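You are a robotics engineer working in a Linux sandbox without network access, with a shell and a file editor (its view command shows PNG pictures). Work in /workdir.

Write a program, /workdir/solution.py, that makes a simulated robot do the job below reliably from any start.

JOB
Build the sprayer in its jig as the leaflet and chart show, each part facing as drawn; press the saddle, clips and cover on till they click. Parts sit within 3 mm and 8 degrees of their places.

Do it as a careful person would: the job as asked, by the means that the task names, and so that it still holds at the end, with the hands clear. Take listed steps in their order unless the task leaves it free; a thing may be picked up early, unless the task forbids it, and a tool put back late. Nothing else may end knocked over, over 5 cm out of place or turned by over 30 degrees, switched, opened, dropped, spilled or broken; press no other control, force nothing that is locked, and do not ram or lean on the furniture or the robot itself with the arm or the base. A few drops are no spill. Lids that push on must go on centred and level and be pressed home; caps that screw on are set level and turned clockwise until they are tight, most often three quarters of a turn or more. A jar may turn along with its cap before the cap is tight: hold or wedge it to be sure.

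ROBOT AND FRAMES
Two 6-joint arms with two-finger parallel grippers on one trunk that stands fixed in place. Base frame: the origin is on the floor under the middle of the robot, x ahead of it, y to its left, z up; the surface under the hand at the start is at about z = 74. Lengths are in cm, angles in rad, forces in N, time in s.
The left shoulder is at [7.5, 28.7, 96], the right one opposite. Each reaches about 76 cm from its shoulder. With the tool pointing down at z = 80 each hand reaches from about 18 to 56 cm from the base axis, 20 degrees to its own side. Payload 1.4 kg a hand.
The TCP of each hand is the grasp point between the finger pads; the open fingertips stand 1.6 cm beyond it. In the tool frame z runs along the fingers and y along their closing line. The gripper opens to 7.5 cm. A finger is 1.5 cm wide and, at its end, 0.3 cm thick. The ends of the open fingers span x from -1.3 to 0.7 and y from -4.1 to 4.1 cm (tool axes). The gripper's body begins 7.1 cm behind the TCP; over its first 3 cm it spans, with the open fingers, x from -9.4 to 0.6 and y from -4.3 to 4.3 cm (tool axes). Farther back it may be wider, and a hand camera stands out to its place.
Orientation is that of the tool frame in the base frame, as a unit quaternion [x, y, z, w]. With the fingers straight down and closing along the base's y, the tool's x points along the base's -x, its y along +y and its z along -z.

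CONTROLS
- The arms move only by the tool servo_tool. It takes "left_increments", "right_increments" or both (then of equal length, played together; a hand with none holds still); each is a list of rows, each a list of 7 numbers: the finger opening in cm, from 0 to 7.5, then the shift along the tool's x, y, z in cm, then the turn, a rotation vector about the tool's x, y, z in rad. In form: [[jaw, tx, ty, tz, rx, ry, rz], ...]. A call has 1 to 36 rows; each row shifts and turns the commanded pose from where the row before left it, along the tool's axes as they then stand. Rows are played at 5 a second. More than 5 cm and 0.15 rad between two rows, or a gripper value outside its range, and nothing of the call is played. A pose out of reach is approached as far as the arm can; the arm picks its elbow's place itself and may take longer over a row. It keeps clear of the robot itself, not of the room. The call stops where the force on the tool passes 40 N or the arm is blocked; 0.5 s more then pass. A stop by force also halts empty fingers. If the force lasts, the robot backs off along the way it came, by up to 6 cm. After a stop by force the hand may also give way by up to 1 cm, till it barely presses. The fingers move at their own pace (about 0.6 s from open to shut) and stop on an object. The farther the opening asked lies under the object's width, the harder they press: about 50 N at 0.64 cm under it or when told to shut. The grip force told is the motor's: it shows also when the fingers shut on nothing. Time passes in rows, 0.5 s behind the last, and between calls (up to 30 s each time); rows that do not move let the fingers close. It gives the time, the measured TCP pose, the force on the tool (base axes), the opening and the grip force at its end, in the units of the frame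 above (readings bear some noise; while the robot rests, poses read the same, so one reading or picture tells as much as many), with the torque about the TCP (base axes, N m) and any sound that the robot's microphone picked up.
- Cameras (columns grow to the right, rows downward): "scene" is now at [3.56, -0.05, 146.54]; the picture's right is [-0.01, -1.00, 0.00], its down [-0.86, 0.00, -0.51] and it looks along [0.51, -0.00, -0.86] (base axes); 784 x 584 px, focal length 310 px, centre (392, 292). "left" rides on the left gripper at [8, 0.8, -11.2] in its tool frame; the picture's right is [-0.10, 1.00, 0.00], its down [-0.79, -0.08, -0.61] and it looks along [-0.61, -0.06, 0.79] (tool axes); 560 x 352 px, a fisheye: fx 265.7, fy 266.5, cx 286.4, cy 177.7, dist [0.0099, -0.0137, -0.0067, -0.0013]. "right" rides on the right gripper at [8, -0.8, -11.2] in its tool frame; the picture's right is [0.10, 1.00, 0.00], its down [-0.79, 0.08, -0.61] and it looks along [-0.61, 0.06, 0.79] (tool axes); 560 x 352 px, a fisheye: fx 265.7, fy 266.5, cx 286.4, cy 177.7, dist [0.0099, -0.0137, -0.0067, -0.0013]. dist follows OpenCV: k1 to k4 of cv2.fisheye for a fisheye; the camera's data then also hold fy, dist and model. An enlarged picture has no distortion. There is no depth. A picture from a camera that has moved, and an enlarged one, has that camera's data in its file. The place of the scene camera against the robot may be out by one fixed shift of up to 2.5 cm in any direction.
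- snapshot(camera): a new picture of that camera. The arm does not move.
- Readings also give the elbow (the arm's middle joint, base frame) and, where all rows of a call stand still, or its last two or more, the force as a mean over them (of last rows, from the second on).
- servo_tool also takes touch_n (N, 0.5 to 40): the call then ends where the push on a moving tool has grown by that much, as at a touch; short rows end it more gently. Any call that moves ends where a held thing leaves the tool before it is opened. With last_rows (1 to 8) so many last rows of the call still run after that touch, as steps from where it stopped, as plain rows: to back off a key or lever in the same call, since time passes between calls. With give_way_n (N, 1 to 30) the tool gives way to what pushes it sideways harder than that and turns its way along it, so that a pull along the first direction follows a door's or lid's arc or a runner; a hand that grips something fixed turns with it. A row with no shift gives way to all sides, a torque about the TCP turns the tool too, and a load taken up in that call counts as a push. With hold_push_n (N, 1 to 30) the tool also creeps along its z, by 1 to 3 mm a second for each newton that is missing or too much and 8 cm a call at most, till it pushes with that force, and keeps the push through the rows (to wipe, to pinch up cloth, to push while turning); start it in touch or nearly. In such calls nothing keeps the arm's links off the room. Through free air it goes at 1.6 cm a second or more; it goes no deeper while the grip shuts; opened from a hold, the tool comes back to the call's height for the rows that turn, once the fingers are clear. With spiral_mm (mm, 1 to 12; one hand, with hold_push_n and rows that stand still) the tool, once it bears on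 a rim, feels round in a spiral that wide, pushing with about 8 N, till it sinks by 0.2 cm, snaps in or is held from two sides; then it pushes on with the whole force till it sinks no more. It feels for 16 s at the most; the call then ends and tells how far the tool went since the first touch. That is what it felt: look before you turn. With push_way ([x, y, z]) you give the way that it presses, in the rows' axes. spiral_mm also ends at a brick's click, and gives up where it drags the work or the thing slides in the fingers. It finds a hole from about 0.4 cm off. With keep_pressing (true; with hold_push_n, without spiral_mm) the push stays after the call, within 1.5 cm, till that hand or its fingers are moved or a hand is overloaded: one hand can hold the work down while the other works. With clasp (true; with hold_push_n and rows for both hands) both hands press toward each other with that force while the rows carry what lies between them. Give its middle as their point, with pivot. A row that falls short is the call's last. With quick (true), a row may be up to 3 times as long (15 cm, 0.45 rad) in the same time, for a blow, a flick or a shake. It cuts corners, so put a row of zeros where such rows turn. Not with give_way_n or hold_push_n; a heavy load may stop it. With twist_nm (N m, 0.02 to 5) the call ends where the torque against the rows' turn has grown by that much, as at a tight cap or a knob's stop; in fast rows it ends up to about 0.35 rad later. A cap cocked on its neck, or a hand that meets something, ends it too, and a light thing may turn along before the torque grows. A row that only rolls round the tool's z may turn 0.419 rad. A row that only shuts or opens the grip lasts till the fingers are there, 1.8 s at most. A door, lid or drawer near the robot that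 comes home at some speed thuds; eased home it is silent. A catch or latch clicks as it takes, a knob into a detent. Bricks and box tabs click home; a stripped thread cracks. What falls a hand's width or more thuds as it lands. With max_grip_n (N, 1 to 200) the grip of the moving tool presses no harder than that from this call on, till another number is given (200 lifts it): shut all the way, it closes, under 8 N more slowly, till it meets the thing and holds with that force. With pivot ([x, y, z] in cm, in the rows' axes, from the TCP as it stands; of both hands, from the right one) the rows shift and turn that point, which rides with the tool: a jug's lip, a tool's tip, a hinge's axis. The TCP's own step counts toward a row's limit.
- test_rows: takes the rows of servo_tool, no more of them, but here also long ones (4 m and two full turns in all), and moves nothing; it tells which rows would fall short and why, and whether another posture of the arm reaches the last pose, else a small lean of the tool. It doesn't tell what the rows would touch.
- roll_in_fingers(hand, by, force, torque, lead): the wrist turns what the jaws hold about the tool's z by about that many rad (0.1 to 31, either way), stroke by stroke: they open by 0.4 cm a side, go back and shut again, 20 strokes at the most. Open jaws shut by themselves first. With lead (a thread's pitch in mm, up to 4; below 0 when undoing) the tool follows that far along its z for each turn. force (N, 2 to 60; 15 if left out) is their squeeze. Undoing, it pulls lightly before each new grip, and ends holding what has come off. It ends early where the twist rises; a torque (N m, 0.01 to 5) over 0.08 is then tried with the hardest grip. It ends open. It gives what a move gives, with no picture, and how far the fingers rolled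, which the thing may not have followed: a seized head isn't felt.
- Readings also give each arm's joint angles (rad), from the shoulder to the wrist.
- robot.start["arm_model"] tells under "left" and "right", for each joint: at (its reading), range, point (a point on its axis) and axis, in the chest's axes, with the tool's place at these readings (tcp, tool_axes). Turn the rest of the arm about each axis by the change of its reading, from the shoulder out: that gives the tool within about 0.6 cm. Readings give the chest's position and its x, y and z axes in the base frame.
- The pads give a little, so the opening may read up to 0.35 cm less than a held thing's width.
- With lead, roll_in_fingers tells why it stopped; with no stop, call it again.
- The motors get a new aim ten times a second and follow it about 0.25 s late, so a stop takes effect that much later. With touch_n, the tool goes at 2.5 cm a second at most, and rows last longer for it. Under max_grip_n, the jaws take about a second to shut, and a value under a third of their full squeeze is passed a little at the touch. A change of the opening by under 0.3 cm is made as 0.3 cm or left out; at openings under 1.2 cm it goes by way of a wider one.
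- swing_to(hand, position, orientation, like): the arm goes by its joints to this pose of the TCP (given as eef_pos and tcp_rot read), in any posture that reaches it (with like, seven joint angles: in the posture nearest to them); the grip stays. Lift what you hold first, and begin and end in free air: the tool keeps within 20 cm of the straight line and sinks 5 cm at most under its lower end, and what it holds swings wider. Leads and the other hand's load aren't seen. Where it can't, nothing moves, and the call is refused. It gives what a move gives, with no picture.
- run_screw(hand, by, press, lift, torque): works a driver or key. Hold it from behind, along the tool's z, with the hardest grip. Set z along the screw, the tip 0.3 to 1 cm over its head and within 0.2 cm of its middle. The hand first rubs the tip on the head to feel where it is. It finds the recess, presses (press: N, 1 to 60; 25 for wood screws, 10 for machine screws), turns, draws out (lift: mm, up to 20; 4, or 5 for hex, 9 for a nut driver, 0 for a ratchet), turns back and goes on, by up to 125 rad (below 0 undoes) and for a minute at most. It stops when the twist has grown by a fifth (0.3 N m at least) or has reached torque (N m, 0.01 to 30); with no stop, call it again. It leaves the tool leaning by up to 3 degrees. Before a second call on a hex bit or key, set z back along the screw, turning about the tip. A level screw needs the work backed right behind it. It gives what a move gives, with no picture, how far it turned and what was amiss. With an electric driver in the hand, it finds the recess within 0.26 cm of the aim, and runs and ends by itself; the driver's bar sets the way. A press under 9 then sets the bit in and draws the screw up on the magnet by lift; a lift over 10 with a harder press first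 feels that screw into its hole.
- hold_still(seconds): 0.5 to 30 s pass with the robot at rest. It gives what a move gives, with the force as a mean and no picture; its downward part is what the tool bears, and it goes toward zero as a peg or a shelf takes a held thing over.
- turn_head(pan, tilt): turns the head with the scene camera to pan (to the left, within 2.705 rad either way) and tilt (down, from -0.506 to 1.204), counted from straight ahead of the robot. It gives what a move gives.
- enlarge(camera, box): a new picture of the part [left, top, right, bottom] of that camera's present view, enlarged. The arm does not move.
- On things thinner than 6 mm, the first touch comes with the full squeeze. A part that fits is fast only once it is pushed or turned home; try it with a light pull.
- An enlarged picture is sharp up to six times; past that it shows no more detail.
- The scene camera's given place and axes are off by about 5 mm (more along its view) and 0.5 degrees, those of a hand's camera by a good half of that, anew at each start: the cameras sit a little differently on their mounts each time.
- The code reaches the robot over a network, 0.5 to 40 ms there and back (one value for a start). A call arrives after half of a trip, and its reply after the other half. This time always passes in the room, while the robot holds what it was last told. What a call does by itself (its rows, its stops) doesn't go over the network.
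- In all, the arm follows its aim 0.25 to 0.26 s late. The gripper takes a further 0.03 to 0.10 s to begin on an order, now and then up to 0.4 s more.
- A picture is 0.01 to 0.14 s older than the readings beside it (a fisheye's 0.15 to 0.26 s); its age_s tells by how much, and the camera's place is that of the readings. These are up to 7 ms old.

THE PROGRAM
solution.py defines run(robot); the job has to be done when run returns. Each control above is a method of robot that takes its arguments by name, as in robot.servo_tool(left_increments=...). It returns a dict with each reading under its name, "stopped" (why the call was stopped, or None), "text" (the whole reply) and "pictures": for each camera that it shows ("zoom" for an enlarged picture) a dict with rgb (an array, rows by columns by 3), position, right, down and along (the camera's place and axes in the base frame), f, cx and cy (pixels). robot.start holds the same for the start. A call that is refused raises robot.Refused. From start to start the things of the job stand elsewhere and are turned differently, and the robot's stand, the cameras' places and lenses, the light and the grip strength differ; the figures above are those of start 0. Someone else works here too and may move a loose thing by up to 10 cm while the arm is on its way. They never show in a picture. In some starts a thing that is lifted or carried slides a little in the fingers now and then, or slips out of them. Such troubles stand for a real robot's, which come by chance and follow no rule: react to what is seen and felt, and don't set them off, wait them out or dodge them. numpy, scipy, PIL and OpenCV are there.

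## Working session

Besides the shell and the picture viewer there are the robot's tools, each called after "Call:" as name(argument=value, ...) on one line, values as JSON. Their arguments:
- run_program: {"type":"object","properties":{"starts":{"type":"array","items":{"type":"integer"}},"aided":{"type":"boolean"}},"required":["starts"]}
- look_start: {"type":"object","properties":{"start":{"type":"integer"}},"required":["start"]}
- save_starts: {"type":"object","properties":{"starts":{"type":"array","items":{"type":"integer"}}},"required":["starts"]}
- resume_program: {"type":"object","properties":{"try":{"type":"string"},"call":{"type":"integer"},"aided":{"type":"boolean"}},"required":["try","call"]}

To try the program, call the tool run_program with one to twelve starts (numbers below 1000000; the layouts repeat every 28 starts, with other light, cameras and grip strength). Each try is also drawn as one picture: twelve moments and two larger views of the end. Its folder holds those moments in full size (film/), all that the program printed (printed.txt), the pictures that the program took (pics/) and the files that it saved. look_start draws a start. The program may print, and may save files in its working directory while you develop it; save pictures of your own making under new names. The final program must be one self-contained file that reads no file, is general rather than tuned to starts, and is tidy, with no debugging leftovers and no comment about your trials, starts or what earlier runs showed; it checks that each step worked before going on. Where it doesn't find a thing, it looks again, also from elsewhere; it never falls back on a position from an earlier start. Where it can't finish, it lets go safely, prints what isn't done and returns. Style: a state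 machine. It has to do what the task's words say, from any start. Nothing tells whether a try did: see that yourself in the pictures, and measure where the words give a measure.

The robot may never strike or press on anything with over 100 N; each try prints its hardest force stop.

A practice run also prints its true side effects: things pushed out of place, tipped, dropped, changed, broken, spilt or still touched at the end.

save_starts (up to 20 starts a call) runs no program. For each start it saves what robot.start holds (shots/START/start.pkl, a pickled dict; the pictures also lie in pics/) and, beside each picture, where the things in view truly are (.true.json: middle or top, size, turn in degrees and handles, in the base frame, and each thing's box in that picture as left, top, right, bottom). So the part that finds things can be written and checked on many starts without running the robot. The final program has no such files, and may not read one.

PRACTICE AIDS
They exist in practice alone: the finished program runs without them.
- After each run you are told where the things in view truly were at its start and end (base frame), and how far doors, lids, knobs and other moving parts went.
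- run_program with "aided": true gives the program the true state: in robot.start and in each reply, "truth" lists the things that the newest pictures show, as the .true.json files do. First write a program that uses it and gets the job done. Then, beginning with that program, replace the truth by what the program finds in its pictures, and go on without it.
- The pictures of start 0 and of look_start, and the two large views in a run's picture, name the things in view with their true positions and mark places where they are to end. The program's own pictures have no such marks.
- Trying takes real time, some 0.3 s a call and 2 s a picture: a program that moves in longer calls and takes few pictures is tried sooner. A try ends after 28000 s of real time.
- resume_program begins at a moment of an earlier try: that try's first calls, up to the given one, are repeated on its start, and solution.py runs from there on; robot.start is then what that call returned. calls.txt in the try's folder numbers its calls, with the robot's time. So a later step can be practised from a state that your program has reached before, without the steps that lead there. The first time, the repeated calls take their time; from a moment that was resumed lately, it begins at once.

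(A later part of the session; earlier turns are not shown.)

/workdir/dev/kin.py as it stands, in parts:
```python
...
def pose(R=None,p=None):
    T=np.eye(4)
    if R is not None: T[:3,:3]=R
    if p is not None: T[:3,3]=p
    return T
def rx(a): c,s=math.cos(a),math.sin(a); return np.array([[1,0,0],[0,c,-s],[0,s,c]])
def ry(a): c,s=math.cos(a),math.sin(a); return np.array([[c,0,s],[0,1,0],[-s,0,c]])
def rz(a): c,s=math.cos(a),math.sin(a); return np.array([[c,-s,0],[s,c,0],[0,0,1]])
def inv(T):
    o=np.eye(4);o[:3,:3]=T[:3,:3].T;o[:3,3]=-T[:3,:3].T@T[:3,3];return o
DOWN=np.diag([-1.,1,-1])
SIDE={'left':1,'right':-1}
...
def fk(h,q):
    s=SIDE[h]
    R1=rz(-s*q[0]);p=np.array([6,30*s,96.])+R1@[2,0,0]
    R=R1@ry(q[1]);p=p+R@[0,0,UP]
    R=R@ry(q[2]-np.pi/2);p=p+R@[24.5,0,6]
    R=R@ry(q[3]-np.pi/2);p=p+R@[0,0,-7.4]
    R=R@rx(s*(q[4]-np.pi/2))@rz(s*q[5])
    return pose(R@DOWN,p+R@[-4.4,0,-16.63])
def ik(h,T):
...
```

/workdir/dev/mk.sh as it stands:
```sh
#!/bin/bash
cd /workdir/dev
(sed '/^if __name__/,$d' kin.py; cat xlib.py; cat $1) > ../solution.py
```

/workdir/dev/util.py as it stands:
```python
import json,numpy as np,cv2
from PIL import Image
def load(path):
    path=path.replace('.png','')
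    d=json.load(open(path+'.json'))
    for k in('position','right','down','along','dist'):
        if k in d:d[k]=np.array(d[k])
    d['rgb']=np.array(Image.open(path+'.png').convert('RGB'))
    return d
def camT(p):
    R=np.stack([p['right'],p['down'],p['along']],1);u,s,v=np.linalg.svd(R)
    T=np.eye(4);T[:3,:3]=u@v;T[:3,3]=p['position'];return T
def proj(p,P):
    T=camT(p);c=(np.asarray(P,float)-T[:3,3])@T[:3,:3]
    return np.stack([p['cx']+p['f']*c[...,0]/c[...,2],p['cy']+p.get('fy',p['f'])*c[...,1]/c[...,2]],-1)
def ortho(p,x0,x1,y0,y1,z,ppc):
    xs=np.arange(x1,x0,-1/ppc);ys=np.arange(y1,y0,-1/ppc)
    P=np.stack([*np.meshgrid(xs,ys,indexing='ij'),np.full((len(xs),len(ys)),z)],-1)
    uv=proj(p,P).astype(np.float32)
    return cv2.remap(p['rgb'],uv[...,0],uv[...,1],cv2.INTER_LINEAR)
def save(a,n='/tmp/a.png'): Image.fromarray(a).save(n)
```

```bash
cd /workdir/dev; cat > xlib.py <<'EOF'
import json,time
class X:
    def __init__(s,robot):
        s.robot=robot;s.r=robot.start;s.n=0;s.log=[];s.np=0
        s.cmd={h:s.read(h) for h in SIDE};s.jaw={h:s.r[h+'_finger_gap'] if s.r[h+'_finger_gap']<7.4 else 7.5 for h in SIDE}
    def read(s,h): return pose(Rot.from_quat(s.r[h+'_tcp_rot']).as_matrix(),s.r[h+'_eef_pos'])
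    def call(s,name,tag=None,**k):
        r=getattr(s.robot,name)(**k);s.n+=1
        if 'left_eef_pos' in r:s.r=r
        pics={c:{a:np.asarray(b).tolist() for a,b in p.items() if a!='rgb'} for c,p in r.get('pictures',{}).items()}
        s.log.append(dict(n=s.n,name=name,tag=tag,pics=pics,cmd={h:s.cmd[h].tolist() for h in SIDE},**{a:b for a,b in s.r.items() if a not in('pictures','arm_model','truth')},truth=r.get('truth')))
        json.dump(s.log,open('log.json','w'))
        return r
    def play(s,h,Ts,pad=0,quiet=False,**k):
        rows=[];A=s.cmd[h]
        for B in Ts:
            D=inv(A)@B;rows.append([s.jaw[h],*D[:3,3],*Rot.from_matrix(D[:3,:3]).as_rotvec()]);A=B
        rows+=[[s.jaw[h],0,0,0,0,0,0]]*pad
        T=s.cmd[h]=A.copy()
        for i in range(0,len(rows),36):
            r=s.call('servo_tool',**{h+'_increments':[[float(x) for x in q] for q in rows[i:i+36]]},**k)
        e=inv(T)@s.read(h)
        if not quiet or r['stopped']: print(s.n,h,'t',r['t'],'cmd',T[:3,3].round(2),'err',(s.read(h)[:3,3]-T[:3,3]).round(2),np.degrees(Rot.from_matrix(e[:3,:3]).as_rotvec()).round(1),'F',r[h+'_contact_force'],'gap',r[h+'_finger_gap'],'slack %.1f %.2f'%ik(h,T)[1:],r['stopped'])
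        return r
    def go(s,h,T,jaw=None,v=3,w=.14,lift=0,**k):
        if jaw is not None:s.jaw[h]=jaw
        assert ok(h,T),(T,ik(h,T))
        A=s.cmd[h];qa,qb=ik(h,A)[0],ik(h,T)[0];n=1
        while True:
            Ts=[]
            for i in range(1,n+1):
                f=i/n;B=fk(h,qa+(qb-qa)*f);B[2,3]=max(B[2,3],A[2,3]*(1-f)+T[2,3]*f+lift*math.sin(np.pi*f));Ts.append(B)
            Ts[-1]=T
            D=[inv(a)@b for a,b in zip([A]+Ts,Ts)]
            if all(np.linalg.norm(d[:3,3])<v and Rot.from_matrix(d[:3,:3]).magnitude()<w for d in D):break
            n+=1
        return s.play(h,Ts,**k)
    def zoom(s,cam,u,v,k,tag=None):
        W,H=(784,584)
        w,hh=W/k/2,H/k/2;u=min(max(u,w),W-w);v=min(max(v,hh),H-hh)
        r=s.call('enlarge',tag,camera=cam,box=[int(u-w),int(v-hh),int(u+w),int(v+hh)]);return r['pictures']['zoom']
    def zoom_at(s,cam,P,k,tag=None):
        """k: scene zoom factor, or for hand cameras the width of the view in cm at P"""
        if cam=='scene':
            if not hasattr(s,'sc'): s.sc=s.call('snapshot',camera='scene')['pictures']['scene']
            p=s.sc;d=np.array(P)-p['position']
            return s.zoom(cam,p['cx']+p['f']*d@p['right']/(d@p['along']),p['cy']+p['f']*d@p['down']/(d@p['along']),k,tag)
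        c=(inv(s.read(cam)@CAM(cam))@[*P,1])[:3];w=k/c[2]/2
        def fish(x,y):
            r=math.hypot(x,y)+1e-9;th=math.atan(r);return 286.4+265.7*th*x/r,177.7+266.5*th*y/r
        x,y=c[0]/c[2],c[1]/c[2]+.3714*w
        (u0,v0),(u1,v1)=fish(x-w,y),fish(x+w,y);v=min(max((v0+v1)/2,10),342)
        return s.call('enlarge',tag,camera=cam,box=[int(max(u0,0)),int(v-10),int(min(u1,560)),int(v+10)])['pictures']['zoom']
def ok(h,T):
    q,a,b=ik(h,T);return a>.15 and b>.02
def CAM(h):
    s=SIDE[h];r=np.array([-.098*s,.995,0]);a=np.array([-.609,-.06*s,.791])
    return pose(np.stack([r,np.cross(a,r),a],1),[8,.8*s,-11.18])
def tool(p,yaw=0,tilt=0,side=0,az=None):
    yaw,tilt,side=np.radians([yaw,tilt,side]);az=yaw if az is None else np.radians(az)
    return pose(rz(az)@ry(-tilt)@rx(side)@rz(yaw-az)@DOWN,p)
def at(P,off,yaw,tilt,side=0,az=None):
    T=tool([0,0,0],yaw,tilt,side,az);T[:3,3]=np.array(P)-T[:3,:3]@off;return T
EOF
cat > e2.py <<'EOF'
def run(robot):
    x=X(robot);t0=time.time()
    x.go('right',tool([24,-58,100]))
    x.go('left',tool([24,58,100]))
    r=x.call('turn_head',pan=0,tilt=1.0)
    x.zoom_at('scene',[54,27,76],5.5,'s_shell');x.zoom_at('scene',[48,0,75],5,'s_jig');x.zoom_at('scene',[54,-30,76],5.5,'s_cover')
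    tr={}
    for t in x.log[-4]['truth']: tr.setdefault(t['name'],np.array(t['centre']))
    def views(h,P,L,widths,tag,Q=None):
        for off,yaw,tilt,side in L:
            T=at(P,off,yaw,tilt,side)
            if not ok(h,T): print('skip',tag,yaw,tilt,ik(h,T)[1:]);continue
            x.go(h,T,pad=2,lift=3,quiet=True)
            for q,w in zip(Q or [P],widths): x.zoom_at(h,q,w,tag)
    o=[4,0,7]
    B=[[57.4,32.5,76],[57.4,21.5,76]]
    views('left',[57.4,27,76],[([7,0,8],0,0,0),([6,0,9],0,10,0),([3,0,7],0,22,0)],[13,13],'barrel',B)
    for b in B: views('left',b,[([3,0,7],-85,0,15),([3,0,7],85,0,-15),([-1,0,7],-85,0,15),([-1,0,7],85,0,-15),([0,0,6.5],0,25,0)],[12],'barrel')
    Hh=[[51,32,76],[45.5,32,76]]
    views('left',[48,32,76],[([7.5,0,7],0,0,0),([0,0,7],0,10,0),([1,0,7],-95,0,0),([1,0,7],95,0,0)],[12,12],'handle',Hh)
    for n in ('pump motor','inline filter','lamp board','inlet valve','brass jet','water pump'):
        P=tr[n];a=np.degrees(math.atan2(P[1]-30,P[0]-6))
        views('left',P,[([6,0,7],a,0,0),([0,0,6.5],a-100,10,0),([0,0,6.5],a+100,10,0),([0,0,6.5],a,18,0)],[8],n)
    x.go('left',tool([24,58,100]),lift=3)
    for n in ('motor saddle','battery cell','cell clip','control board','charging board','trigger switch'):
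        P=tr[n];a=np.degrees(math.atan2(P[1]+30,P[0]-6))
        views('right',P,[([6,0,7],a,0,0),([0,0,6.5],a-100,10,0),([0,0,6.5],a+100,10,0),([0,0,6.5],a,18,0)],[11 if n in('battery cell','control board') else 8],n)
    views('right',tr['vented cover'],[([5,0,14],0,5,0),([0,0,11],-85,0,15),([0,0,11],85,0,-15),([0,0,11],0,25,0)],[30],'cover')
    x.go('right',tool([52,-22,98],0,35),pad=2,lift=2)
    x.call('snapshot','chart',camera='right')
    print('real',time.time()-t0)
EOF
./mk.sh e2.py
```

```text
(no output)
```

Call:
run_program(starts=[17], aided=true)

```text
start 17: the program ran to its end; ended at 277 s after 138 calls; force stops 0; side effects: none; picture: runs/007_start17/film.png
truly, at the start (base frame, cm): lower shell middle [51.4, 27.0, 75.8], turned -90.0 degrees; pump motor middle [28.7, 40.5, 76.1], turned 115.0 degrees; water pump middle [43.0, 1.7, 76.3], turned 168.0 degrees; inline filter middle [37.0, 25.3, 75.7], turned -148.0 degrees; inlet valve middle [27.9, 9.3, 75.0], turned 140.0 degrees; lamp board middle [30.1, 33.6, 76.4], turned -99.0 degrees; brass jet middle [48.0, 11.3, 74.8], turned -57.0 degrees; battery cell middle [29.8, -8.3, 74.9], turned 175.0 degrees; control board middle [33.3, -28.8, 76.1], turned -90.0 degrees; charging board middle [35.9, -35.0, 76.1], turned -90.0 degrees; trigger switch middle [36.7, -45.6, 75.9], turned -102.0 degrees; motor saddle middle [47.7, -7.4, 75.6], turned 62.0 degrees; cell clip middle [31.9, -48.9, 74.6], turned 169.0 degrees; cell clip middle [27.5, -16.0, 74.6], turned 74.0 degrees; vented cover middle [52.4, -30.5, 75.3], turned -94.0 degrees; kitting board middle [33.3, -33.5, 75.0], turned -90.0 degrees
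truly, at the end (base frame, cm): lower shell middle [51.4, 27.0, 75.8], turned -90.0 degrees; pump motor middle [28.7, 40.5, 76.1], turned 115.0 degrees; water pump middle [43.0, 1.7, 76.3], turned 168.0 degrees; inline filter middle [37.0, 25.3, 75.7], turned -148.0 degrees; inlet valve middle [27.9, 9.3, 75.0], turned 140.0 degrees; lamp board middle [30.1, 33.6, 76.4], turned -99.0 degrees; brass jet middle [48.0, 11.3, 74.8], turned -57.0 degrees; battery cell middle [29.8, -8.3, 74.9], turned 175.0 degrees; control board middle [33.3, -28.8, 76.1], turned -90.0 degrees; charging board middle [35.9, -35.0, 76.1], turned -90.0 degrees; trigger switch middle [36.7, -45.6, 75.9], turned -102.0 degrees; motor saddle middle [47.7, -7.4, 75.6], turned 62.0 degrees; cell clip middle [31.9, -48.9, 74.6], turned 169.0 degrees; cell clip middle [27.5, -16.0, 74.6], turned 74.0 degrees; vented cover middle [52.4, -30.5, 75.3], turned -94.0 degrees; placement chart middle [79.8, -25.2, 87.3], turned -86.0 degrees
1 right t 1.4 cmd [ 24. -58. 100.] err [-0.09  0.04  0.04] [ 0.3 -0.1  0. ] F [-3.2, 2.3, -1.3] gap 7.51 slack 7.7 0.08 None
2 left t 5.6 cmd [ 24.  58. 100.] err [-0.33  0.16  0.07] [-0.6  0.5 -0.2] F [0.6, -1.6, 0.2] gap 7.51 slack 7.7 0.08 None
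skip barrel 0 0 (-10.424971563414424, np.float64(0.010149908704903288))
skip barrel 0 10 (-4.2333621139872974, np.float64(0.12003328469452867))
skip handle 0 0 (-1.4714131589551513, np.float64(-0.003998527996324608))
skip brass jet -24.0004499536834 0 (-3.6322878256844575, np.float64(0.026414394304979938))
skip water pump -37.4111040262647 0 (-4.513315608750496, np.float64(0.0020421901479297233))
84 left t 166.0 cmd [ 24.  58. 100.] err [ 0.12 -0.03 -0.08] [-0.5  0.   0.2] F [0.5, -0.2, -1.4] gap 7.51 slack 7.7 0.08 None
skip motor saddle 28.456205878763356 0 (-5.209434559808322, np.float64(0.01711881754413702))
skip cover 0 5 (-1.9444290278951968, np.float64(-0.050249660443126176))
137 right t 277.2 cmd [ 52. -22.  98.] err [ 0.16 -0.36 -0.43] [0.  0.7 0.1] F [0.4, -0.6, -0.3] gap 7.51 slack 9.3 0.82 None
real 250.10497212409973
```

```bash
cd /workdir/dev; cat >> util.py <<'EOF'
import glob
def runpics(run):
    """pictures of a run with the log entry that made each"""
    L=[e for e in json.load(open(f'/workdir/runs/{run}/log.json')) if e['pics']]
    fs=[f for f in sorted(glob.glob(f'/workdir/runs/{run}/pics/*.png')) if '/000_' not in f]
    assert len(L)==len(fs),(len(L),len(fs))
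    return list(zip(fs,L))
def sheet(ims,cols,name='/tmp/a.png',labels=None):
    h=max(i.shape[0] for i in ims);w=max(i.shape[1] for i in ims);rows=-(-len(ims)//cols)
    o=np.zeros((rows*h,cols*w,3),np.uint8)
    for k,i in enumerate(ims):
        y,x=(k//cols)*h,(k%cols)*w;o[y:y+i.shape[0],x:x+i.shape[1]]=i
        if labels: cv2.putText(o,str(labels[k]),(x+3,y+16),0,.55,(255,255,0),1,cv2.LINE_AA)
    save(o,name)
EOF
python3 -c "
from util import *
P=runpics('007_start17')
import collections
d=collections.defaultdict(list)
for i,(f,e) in enumerate(P): d[e['tag']].append(i)
print(dict(d))
k=d['barrel'][:12]
sheet([load(P[i][0])['rgb'] for i in k],3,labels=k)
"
```

```text
{None: [0], 's_shell': [1], 's_jig': [2], 's_cover': [3], 'barrel': [4, 5, 6, 7, 8, 9, 10, 11, 12, 13, 14, 15], 'handle': [16, 17, 18, 19, 20, 21], 'pump motor': [22, 23, 24, 25], 'inline filter': [26, 27, 28, 29], 'lamp board': [30, 31, 32, 33], 'inlet valve': [34, 35, 36, 37], 'brass jet': [38, 39, 40], 'water pump': [41, 42, 43], 'motor saddle': [44, 45, 46], 'battery cell': [47, 48, 49, 50], 'cell clip': [51, 52, 53, 54], 'control board': [55, 56, 57, 58], 'charging board': [59, 60, 61, 62], 'trigger switch': [63, 64, 65, 66], 'cover': [67, 68, 69], 'chart': [70]}
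```

View /tmp/a.png

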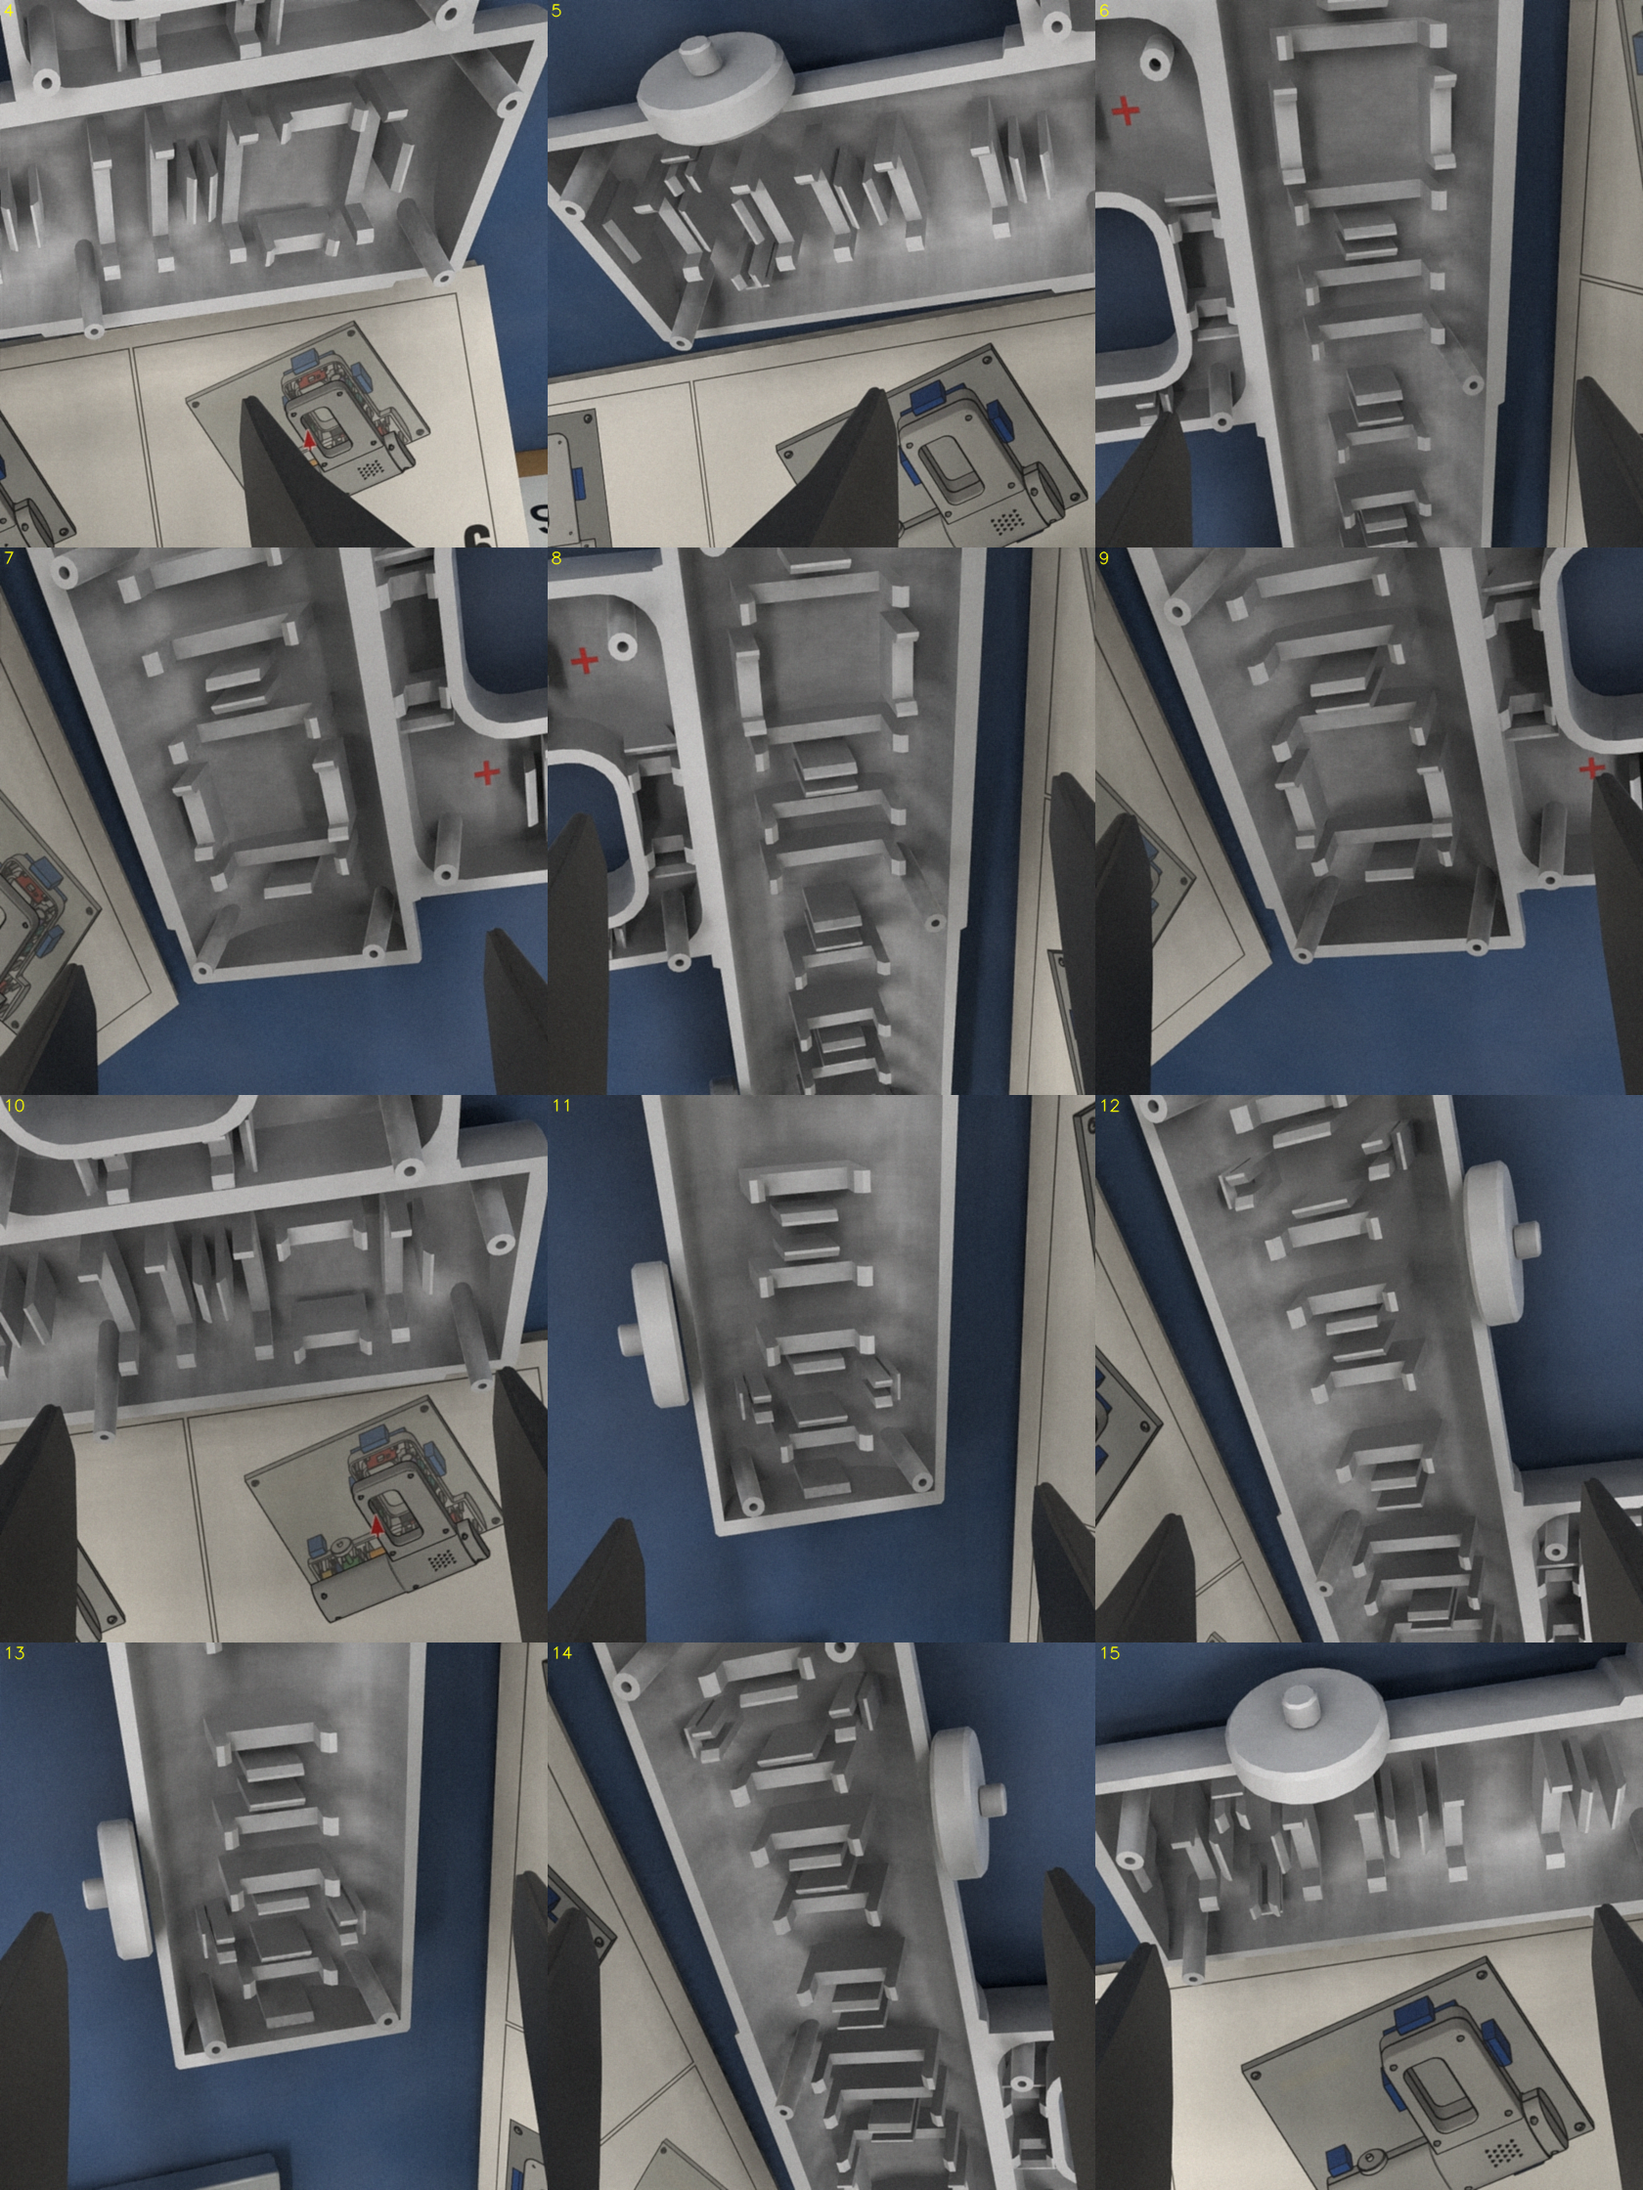

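```bash
cd /workdir/dev; sed -i 's/c\[1\]\/c\[2\]+.3714\*w/c[1]\/c[2]/' xlib.py; python3 -c "
from util import *
P=runpics('007_start17')
k=list(range(22,67))
ims=[]
for i in k:
    a=load(P[i][0])['rgb'];ims.append(cv2.resize(a[0:400,80:480],(220,220),interpolation=cv2.INTER_AREA))
sheet(ims,8,labels=k)
"
```

```text
(no output)
```

View /tmp/a.png

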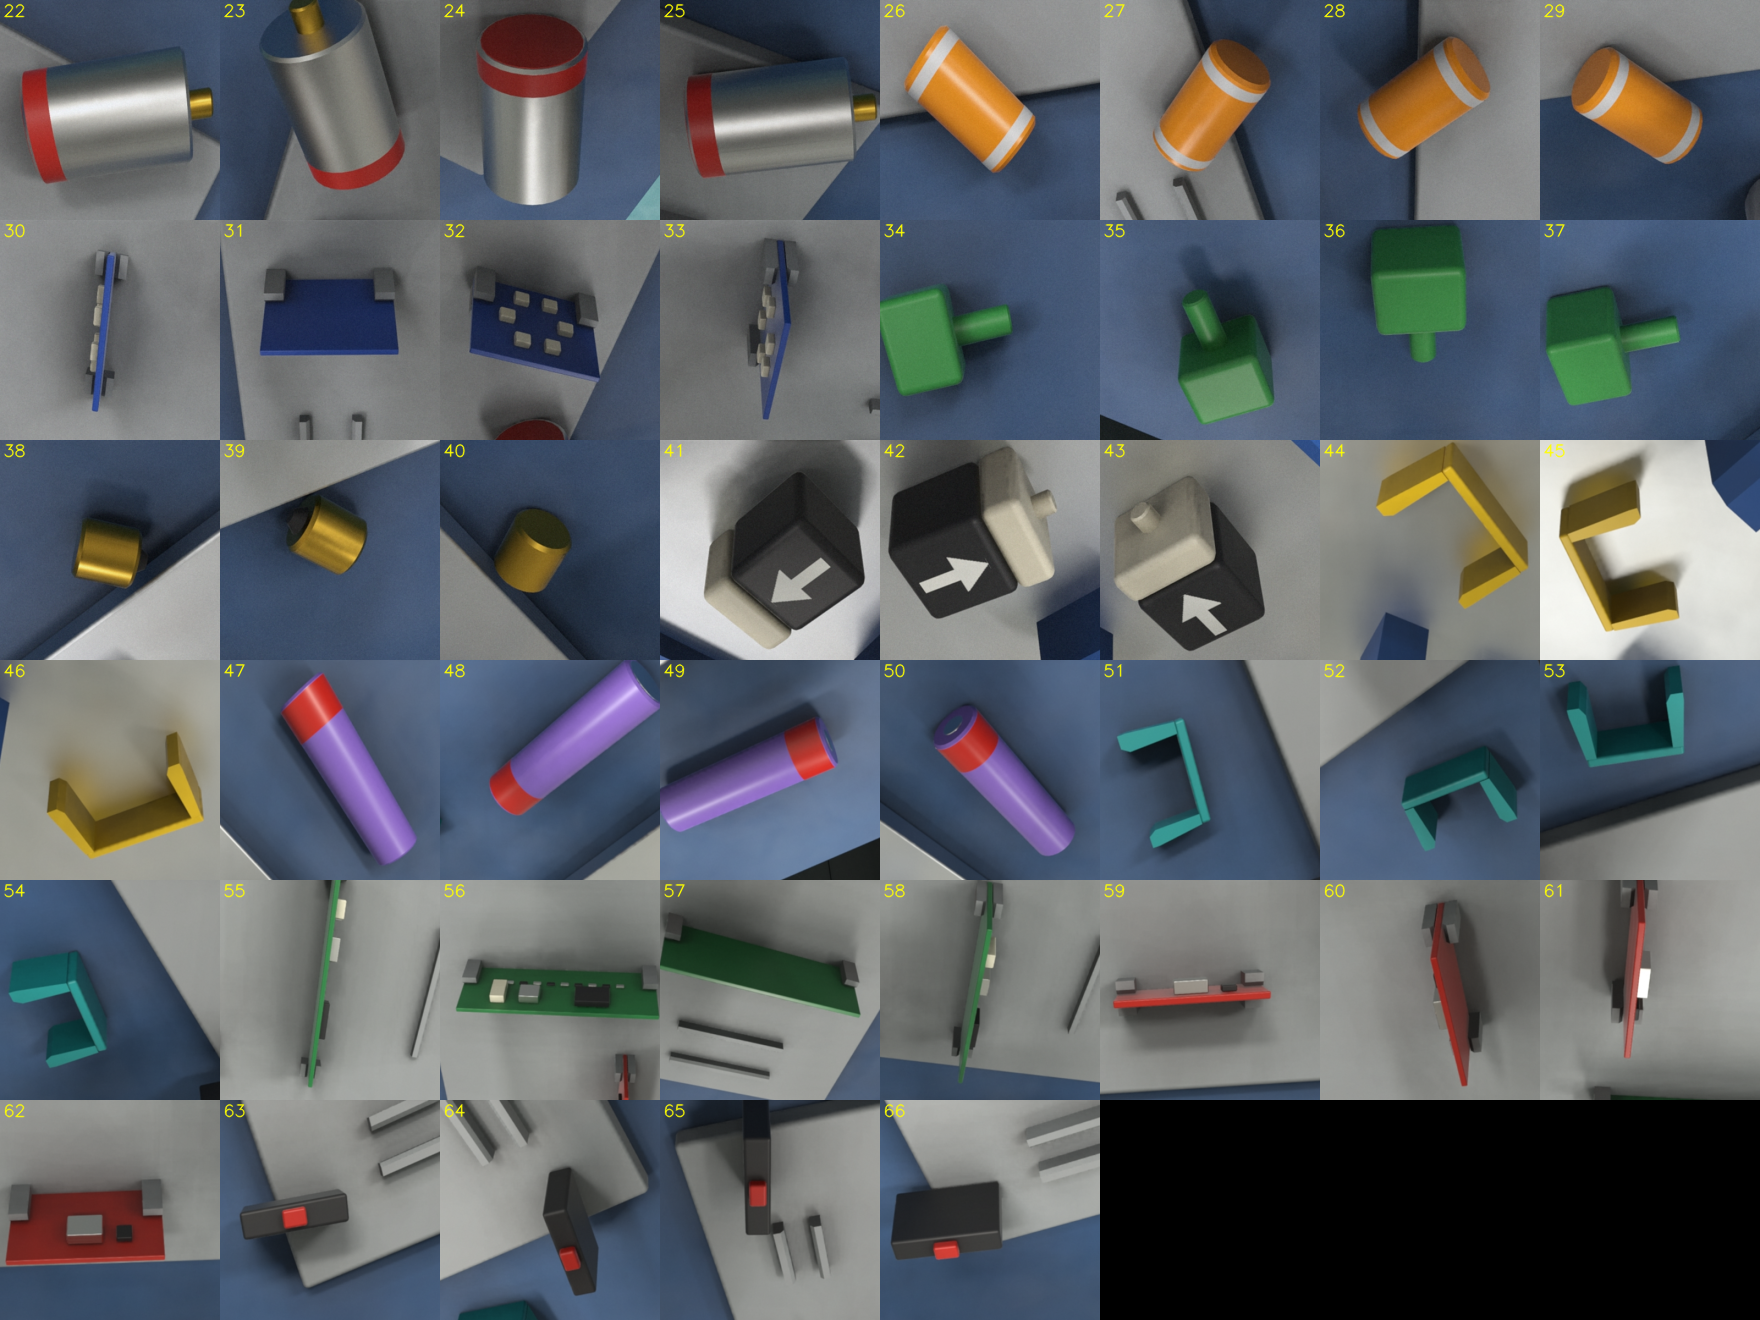

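```bash
cd /workdir/dev; python3 -c "
from util import *
from scipy.optimize import least_squares
R='../runs/004_start0/pics/'
p=load(R+'006_zoom')
src=np.float32([[156.5,49],[765.5,41.5],[700.5,456.5],[156,465]])
Hh=cv2.getPerspectiveTransform(np.float32([[0,0],[1,0],[1,1],[0,1]]),src)
# drawing extents in board coordinates
q=cv2.perspectiveTransform(np.float32([[[264.5,143],[654.5,139.5],[261,248],[641,246.5],[360,137.5],[360,448]]]),np.linalg.inv(Hh))[0];print(q)
u0,u1=(q[0,0]+q[2,0])/2,(q[1,0]+q[3,0])/2;v0,v1=q[4,1],q[5,1]
ppc=62
Y,Xg=np.meshgrid(np.arange(12,-12,-1/ppc),np.arange(10,-10,-1/ppc))
uv=np.stack([u0+(11.1-Y)/22.2*(u1-u0),v0+(9.25-Xg)/18.5*(v1-v0)],-1).astype(np.float32)
px=cv2.perspectiveTransform(uv.reshape(1,-1,2),Hh).reshape(uv.shape)
out=cv2.remap(p['rgb'],px[...,0],px[...,1],cv2.INTER_CUBIC)
for n in (14,13,12,11):
    z=load(R+'%03d_zoom'%n);a=((px[...,0]-p['cx'])/p['f']*z['f']+z['cx']).astype(np.float32);b=((px[...,1]-p['cy'])/p['f']*z['f']+z['cy']).astype(np.float32)
    m=(a>2)&(a<781)&(b>2)&(b<581);out[m]=cv2.remap(z['rgb'],a,b,cv2.INTER_CUBIC)[m]
for y in range(-11,12):
    c=int((12-y)*ppc);cv2.line(out,(c,0),(c,1240),(0,160,255),1) if y%2==0 else None;cv2.putText(out,str(y),(c,14),0,.5,(255,0,0),1)
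for x in range(-9,10):
    c=int((10-x)*ppc);cv2.line(out,(0,c),(1488,c),(0,160,255),1) if x%2==0 else None;cv2.putText(out,str(x),(0,c),0,.5,(255,0,0),1)
save(out)
"
```

```text
[[0.181245   0.21008651]
 [0.83799225 0.21370833]
 [0.18055536 0.45387262]
 [0.8390018  0.4629456 ]
 [0.34121177 0.20048578]
 [0.37213942 0.9629226 ]]
```

View /tmp/a.png

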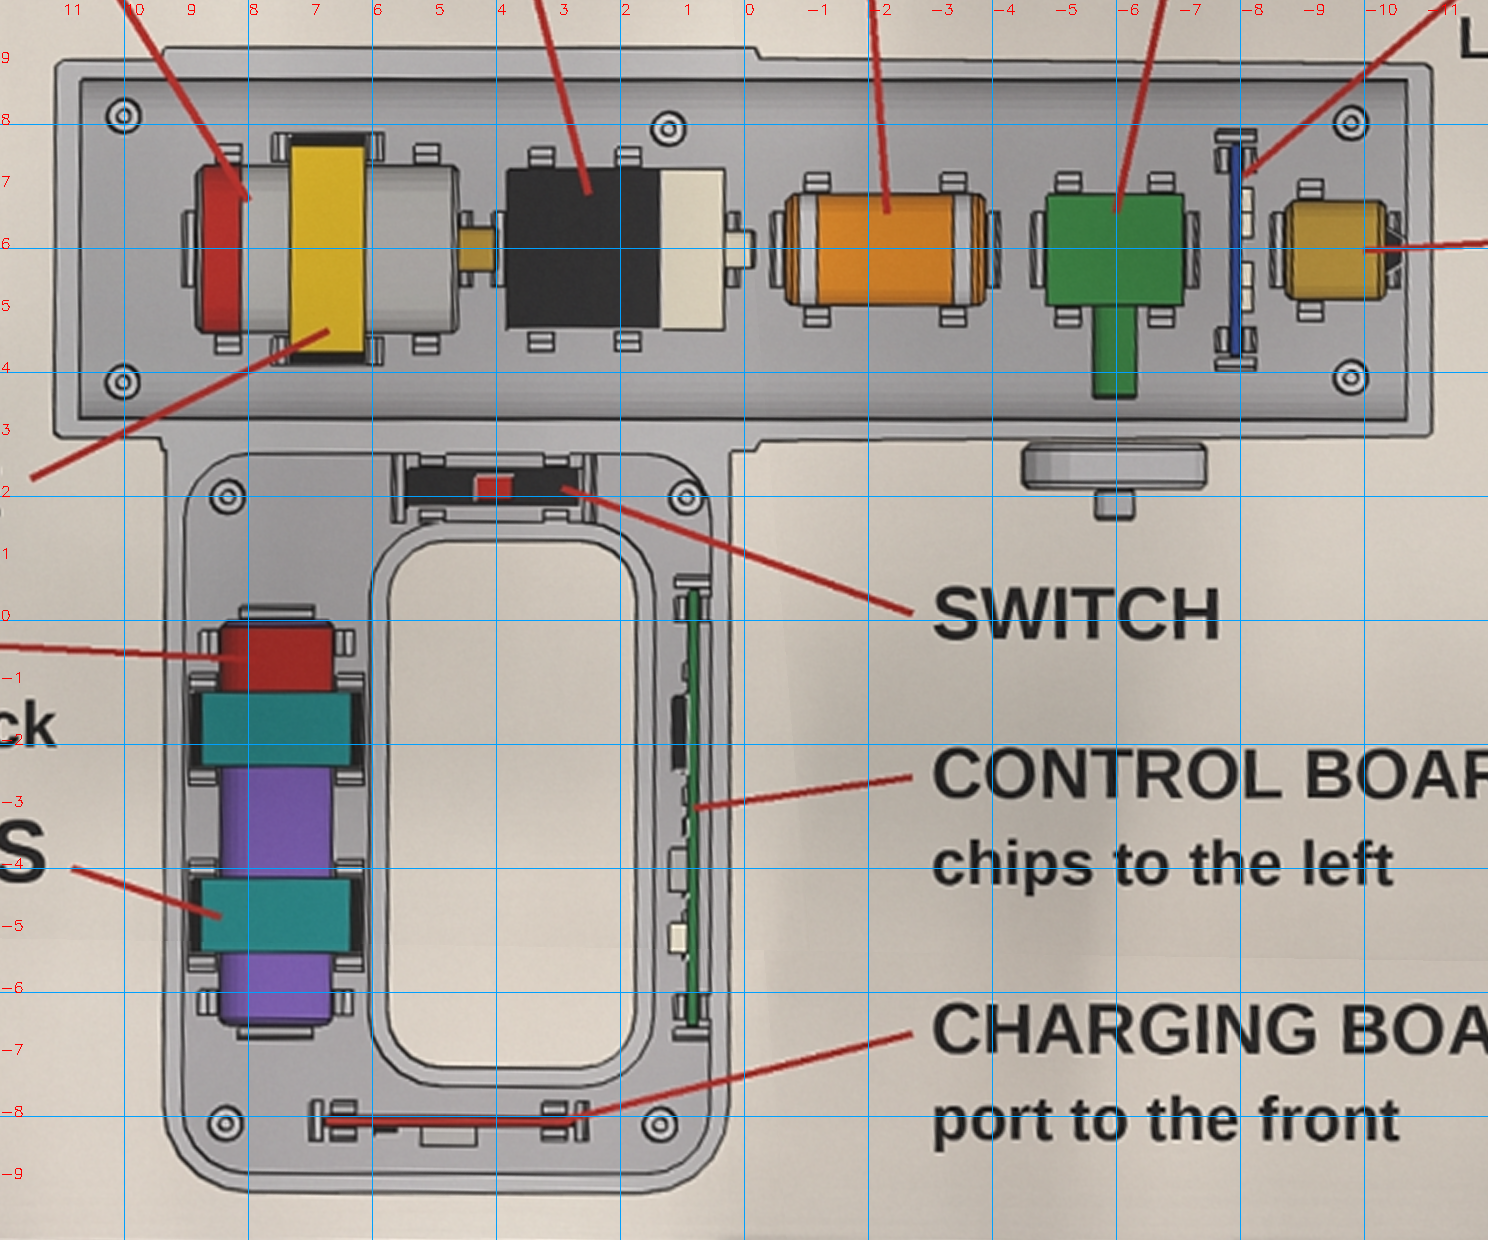

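```bash
cd /workdir/dev; cat > e3.py <<'EOF'
def run(robot):
    x=X(robot);t0=time.time()
    x.go('right',tool([24,-58,100]))
    x.go('left',tool([24,58,100]))
    r=x.call('turn_head',pan=0,tilt=1.0)
    x.zoom_at('scene',[53,-3,75],5,'s_jig')
    x.go('right',tool([42,-14,92],75,45),pad=2,jaw=7.5)
    for yaw,tilt,side,jaw in [(-10,0,0,7.5),(-10,0,0,0),(-100,0,0,7.5),(-100,0,0,0),(80,0,0,7.5),(80,0,0,2.5),(-55,0,0,2.5),(35,0,0,2.5)]:
        T=tool([43,6,92],yaw,tilt,side)
        if not ok('left',T):print('skip',yaw);continue
        x.go('left',T,pad=4,jaw=jaw)
        x.zoom_at('right',[43,6,99],32,'grip')
        x.zoom_at('right',[43,6,93],10,'tip')
        if yaw in(-10,80): x.zoom_at('left',[43,6,92],12,'own')
    x.go('right',tool([24,-58,100]),lift=3)
    rng=np.random.default_rng(0)
    for h in('left','right'):
        n=0
        while n<16:
            P=np.array([rng.uniform(46,62),rng.uniform(-10,4),76])
            T=at(P,[rng.uniform(-1,3),0,rng.uniform(7,12)],rng.uniform(-130,130),rng.uniform(0,45),0,-SIDE[h]*rng.uniform(-10,70))
            if not ok(h,T) or (T@CAM(h))[2,3]<86 or T[2,3]<84:continue
            n+=1;x.go(h,T,pad=2,lift=4,quiet=True,jaw=7.5);x.zoom_at(h,P,26,'jig')
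        x.go(h,tool([24,58*SIDE[h],100]),lift=3)
    print('real',time.time()-t0)
EOF
./mk.sh e3.py
```

```text
(no output)
```

Call:
run_program(starts=[0], aided=true)

```text
start 0: the program ran to its end; ended at 173 s after 101 calls; force stops 0; side effects: none; picture: runs/008_start0/film.png
truly, at the start (base frame, cm): lower shell middle [58.9, 27.9, 75.8], turned -93.0 degrees; pump motor middle [39.7, 12.3, 75.3], turned 53.0 degrees; water pump middle [33.3, 13.5, 75.7], turned -171.0 degrees; inline filter middle [36.4, 18.2, 75.7], turned -15.0 degrees; inlet valve middle [34.3, 42.0, 75.6], turned -11.0 degrees; lamp board middle [35.7, 30.0, 76.4], turned -90.0 degrees; brass jet middle [35.4, 5.6, 74.8], turned -95.0 degrees; battery cell middle [34.0, 0.0, 74.9], turned -122.0 degrees; control board middle [38.4, -33.2, 76.1], turned -84.0 degrees; charging board middle [41.6, -39.1, 76.1], turned -84.0 degrees; trigger switch middle [57.8, -20.0, 75.1], turned -51.0 degrees; motor saddle middle [42.4, 43.7, 74.6], turned -127.0 degrees; cell clip middle [35.8, -19.1, 74.6], turned 64.0 degrees; cell clip middle [33.2, -10.8, 74.6], turned 110.0 degrees; vented cover middle [56.7, -34.3, 75.3], turned -92.0 degrees; kitting board middle [38.3, 27.5, 75.0], turned -90.0 degrees
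truly, at the end (base frame, cm): lower shell middle [58.9, 27.9, 75.8], turned -93.0 degrees; pump motor middle [39.7, 12.3, 75.3], turned 53.0 degrees; water pump middle [33.3, 13.5, 75.7], turned -171.0 degrees; inline filter middle [36.4, 18.2, 75.7], turned -15.0 degrees; inlet valve middle [34.3, 42.0, 75.6], turned -11.0 degrees; lamp board middle [35.7, 30.0, 76.4], turned -90.0 degrees; brass jet middle [35.4, 5.6, 74.8], turned -95.0 degrees; battery cell middle [34.0, 0.0, 74.9], turned -122.0 degrees; control board middle [38.4, -33.2, 76.1], turned -84.0 degrees; charging board middle [41.6, -39.1, 76.1], turned -84.0 degrees; trigger switch middle [57.8, -20.0, 75.1], turned -51.0 degrees; motor saddle middle [42.4, 43.7, 74.6], turned -127.0 degrees; cell clip middle [35.8, -19.1, 74.6], turned 64.0 degrees; cell clip middle [33.2, -10.8, 74.6], turned 110.0 degrees; vented cover middle [56.7, -34.3, 75.3], turned -92.0 degrees; kitting board middle [38.8, -37.8, 75.0], turned -84.0 degrees
1 right t 4.0 cmd [ 24. -58. 100.] err [-0.07 -0.14  0.18] [ 0.5 -0.2  0. ] F [-0.4, 0.6, 0.3] gap 7.5 slack 7.7 0.08 None
2 left t 8.5 cmd [ 24.  58. 100.] err [-0.28 -0.05  0.1 ] [-0.6  0.5 -0.1] F [-2.4, -3.5, -2.5] gap 7.5 slack 7.7 0.08 None
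6 right t 14.5 cmd [ 42. -14.  92.] err [ 0.05 -0.14 -0.27] [-0.2  0.4  0.6] F [1.7, 0.0, 0.5] gap 7.5 slack 17.3 0.86 None
7 left t 20.6 cmd [43.  6. 92.] err [-0.02 -0.03  0.02] [ 0.1 -0.  -0.1] F [2.8, -2.1, 0.7] gap 7.5 slack 1.3 0.02 None
11 left t 22.9 cmd [43.  6. 92.] err [-0.04 -0.01 -0.15] [ 0.1  0.1 -0.1] F [-0.9, 1.0, 0.2] gap 0.0 slack 1.3 0.02 None
15 left t 26.9 cmd [43.  6. 92.] err [-0.06  0.12 -0.27] [ 0.4  0.4 -0.3] F [-0.1, -0.8, -0.3] gap 7.46 slack 3.3 0.15 None
18 left t 29.1 cmd [43.  6. 92.] err [-0.04  0.08 -0.24] [ 0.4  0.3 -0.2] F [0.2, -1.0, -0.6] gap 0.0 slack 3.3 0.15 None
21 left t 35.2 cmd [43.  6. 92.] err [-0.19 -0.05 -0.17] [-0.4 -0.2  0.4] F [1.4, -0.5, 0.9] gap 7.46 slack 6.4 0.18 None
25 left t 37.4 cmd [43.  6. 92.] err [-0.17  0.   -0.18] [-0.4 -0.   0.2] F [0.6, -0.6, 0.6] gap 2.53 slack 6.4 0.18 None
29 left t 42.3 cmd [43.  6. 92.] err [0.05 0.14 0.05] [-0.1 -0.1 -0.4] F [-2.5, 1.2, -1.3] gap 2.53 slack 1.3 0.02 None
32 left t 46.2 cmd [43.  6. 92.] err [-0.11 -0.06 -0.21] [-0.4  0.2  0.3] F [0.0, -0.4, -0.7] gap 2.53 slack 3.3 0.15 None
35 right t 50.7 cmd [ 24. -58. 100.] err [ 0.22 -0.16  0.22] [ 0.5 -0.6 -0.2] F [0.6, -0.7, -0.1] gap 7.5 slack 7.7 0.08 None
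68 left t 113.5 cmd [ 24.  58. 100.] err [ 0.06  0.02 -0.22] [ 0.3 -0.1  0.2] F [-2.7, -4.2, -2.8] gap 7.5 slack 7.7 0.08 None
101 right t 173.5 cmd [ 24. -58. 100.] err [ 0.21 -0.15 -0.16] [ 0.  -0.3  0.3] F [1.4, 0.4, -1.6] gap 7.5 slack 7.7 0.08 None
real 160.67794179916382
```

```bash
cd /workdir/dev; python3 -c "
from util import *
P=runpics('008_start0')
k=[i for i,(f,e) in enumerate(P) if e['tag'] in('grip','tip','own')]
sheet([cv2.resize(np.clip(load(P[i][0])['rgb']*1.5,0,255).astype(np.uint8),(340,340),interpolation=cv2.INTER_AREA) for i in k],5,labels=k)
"
```

```text
(no output)
```

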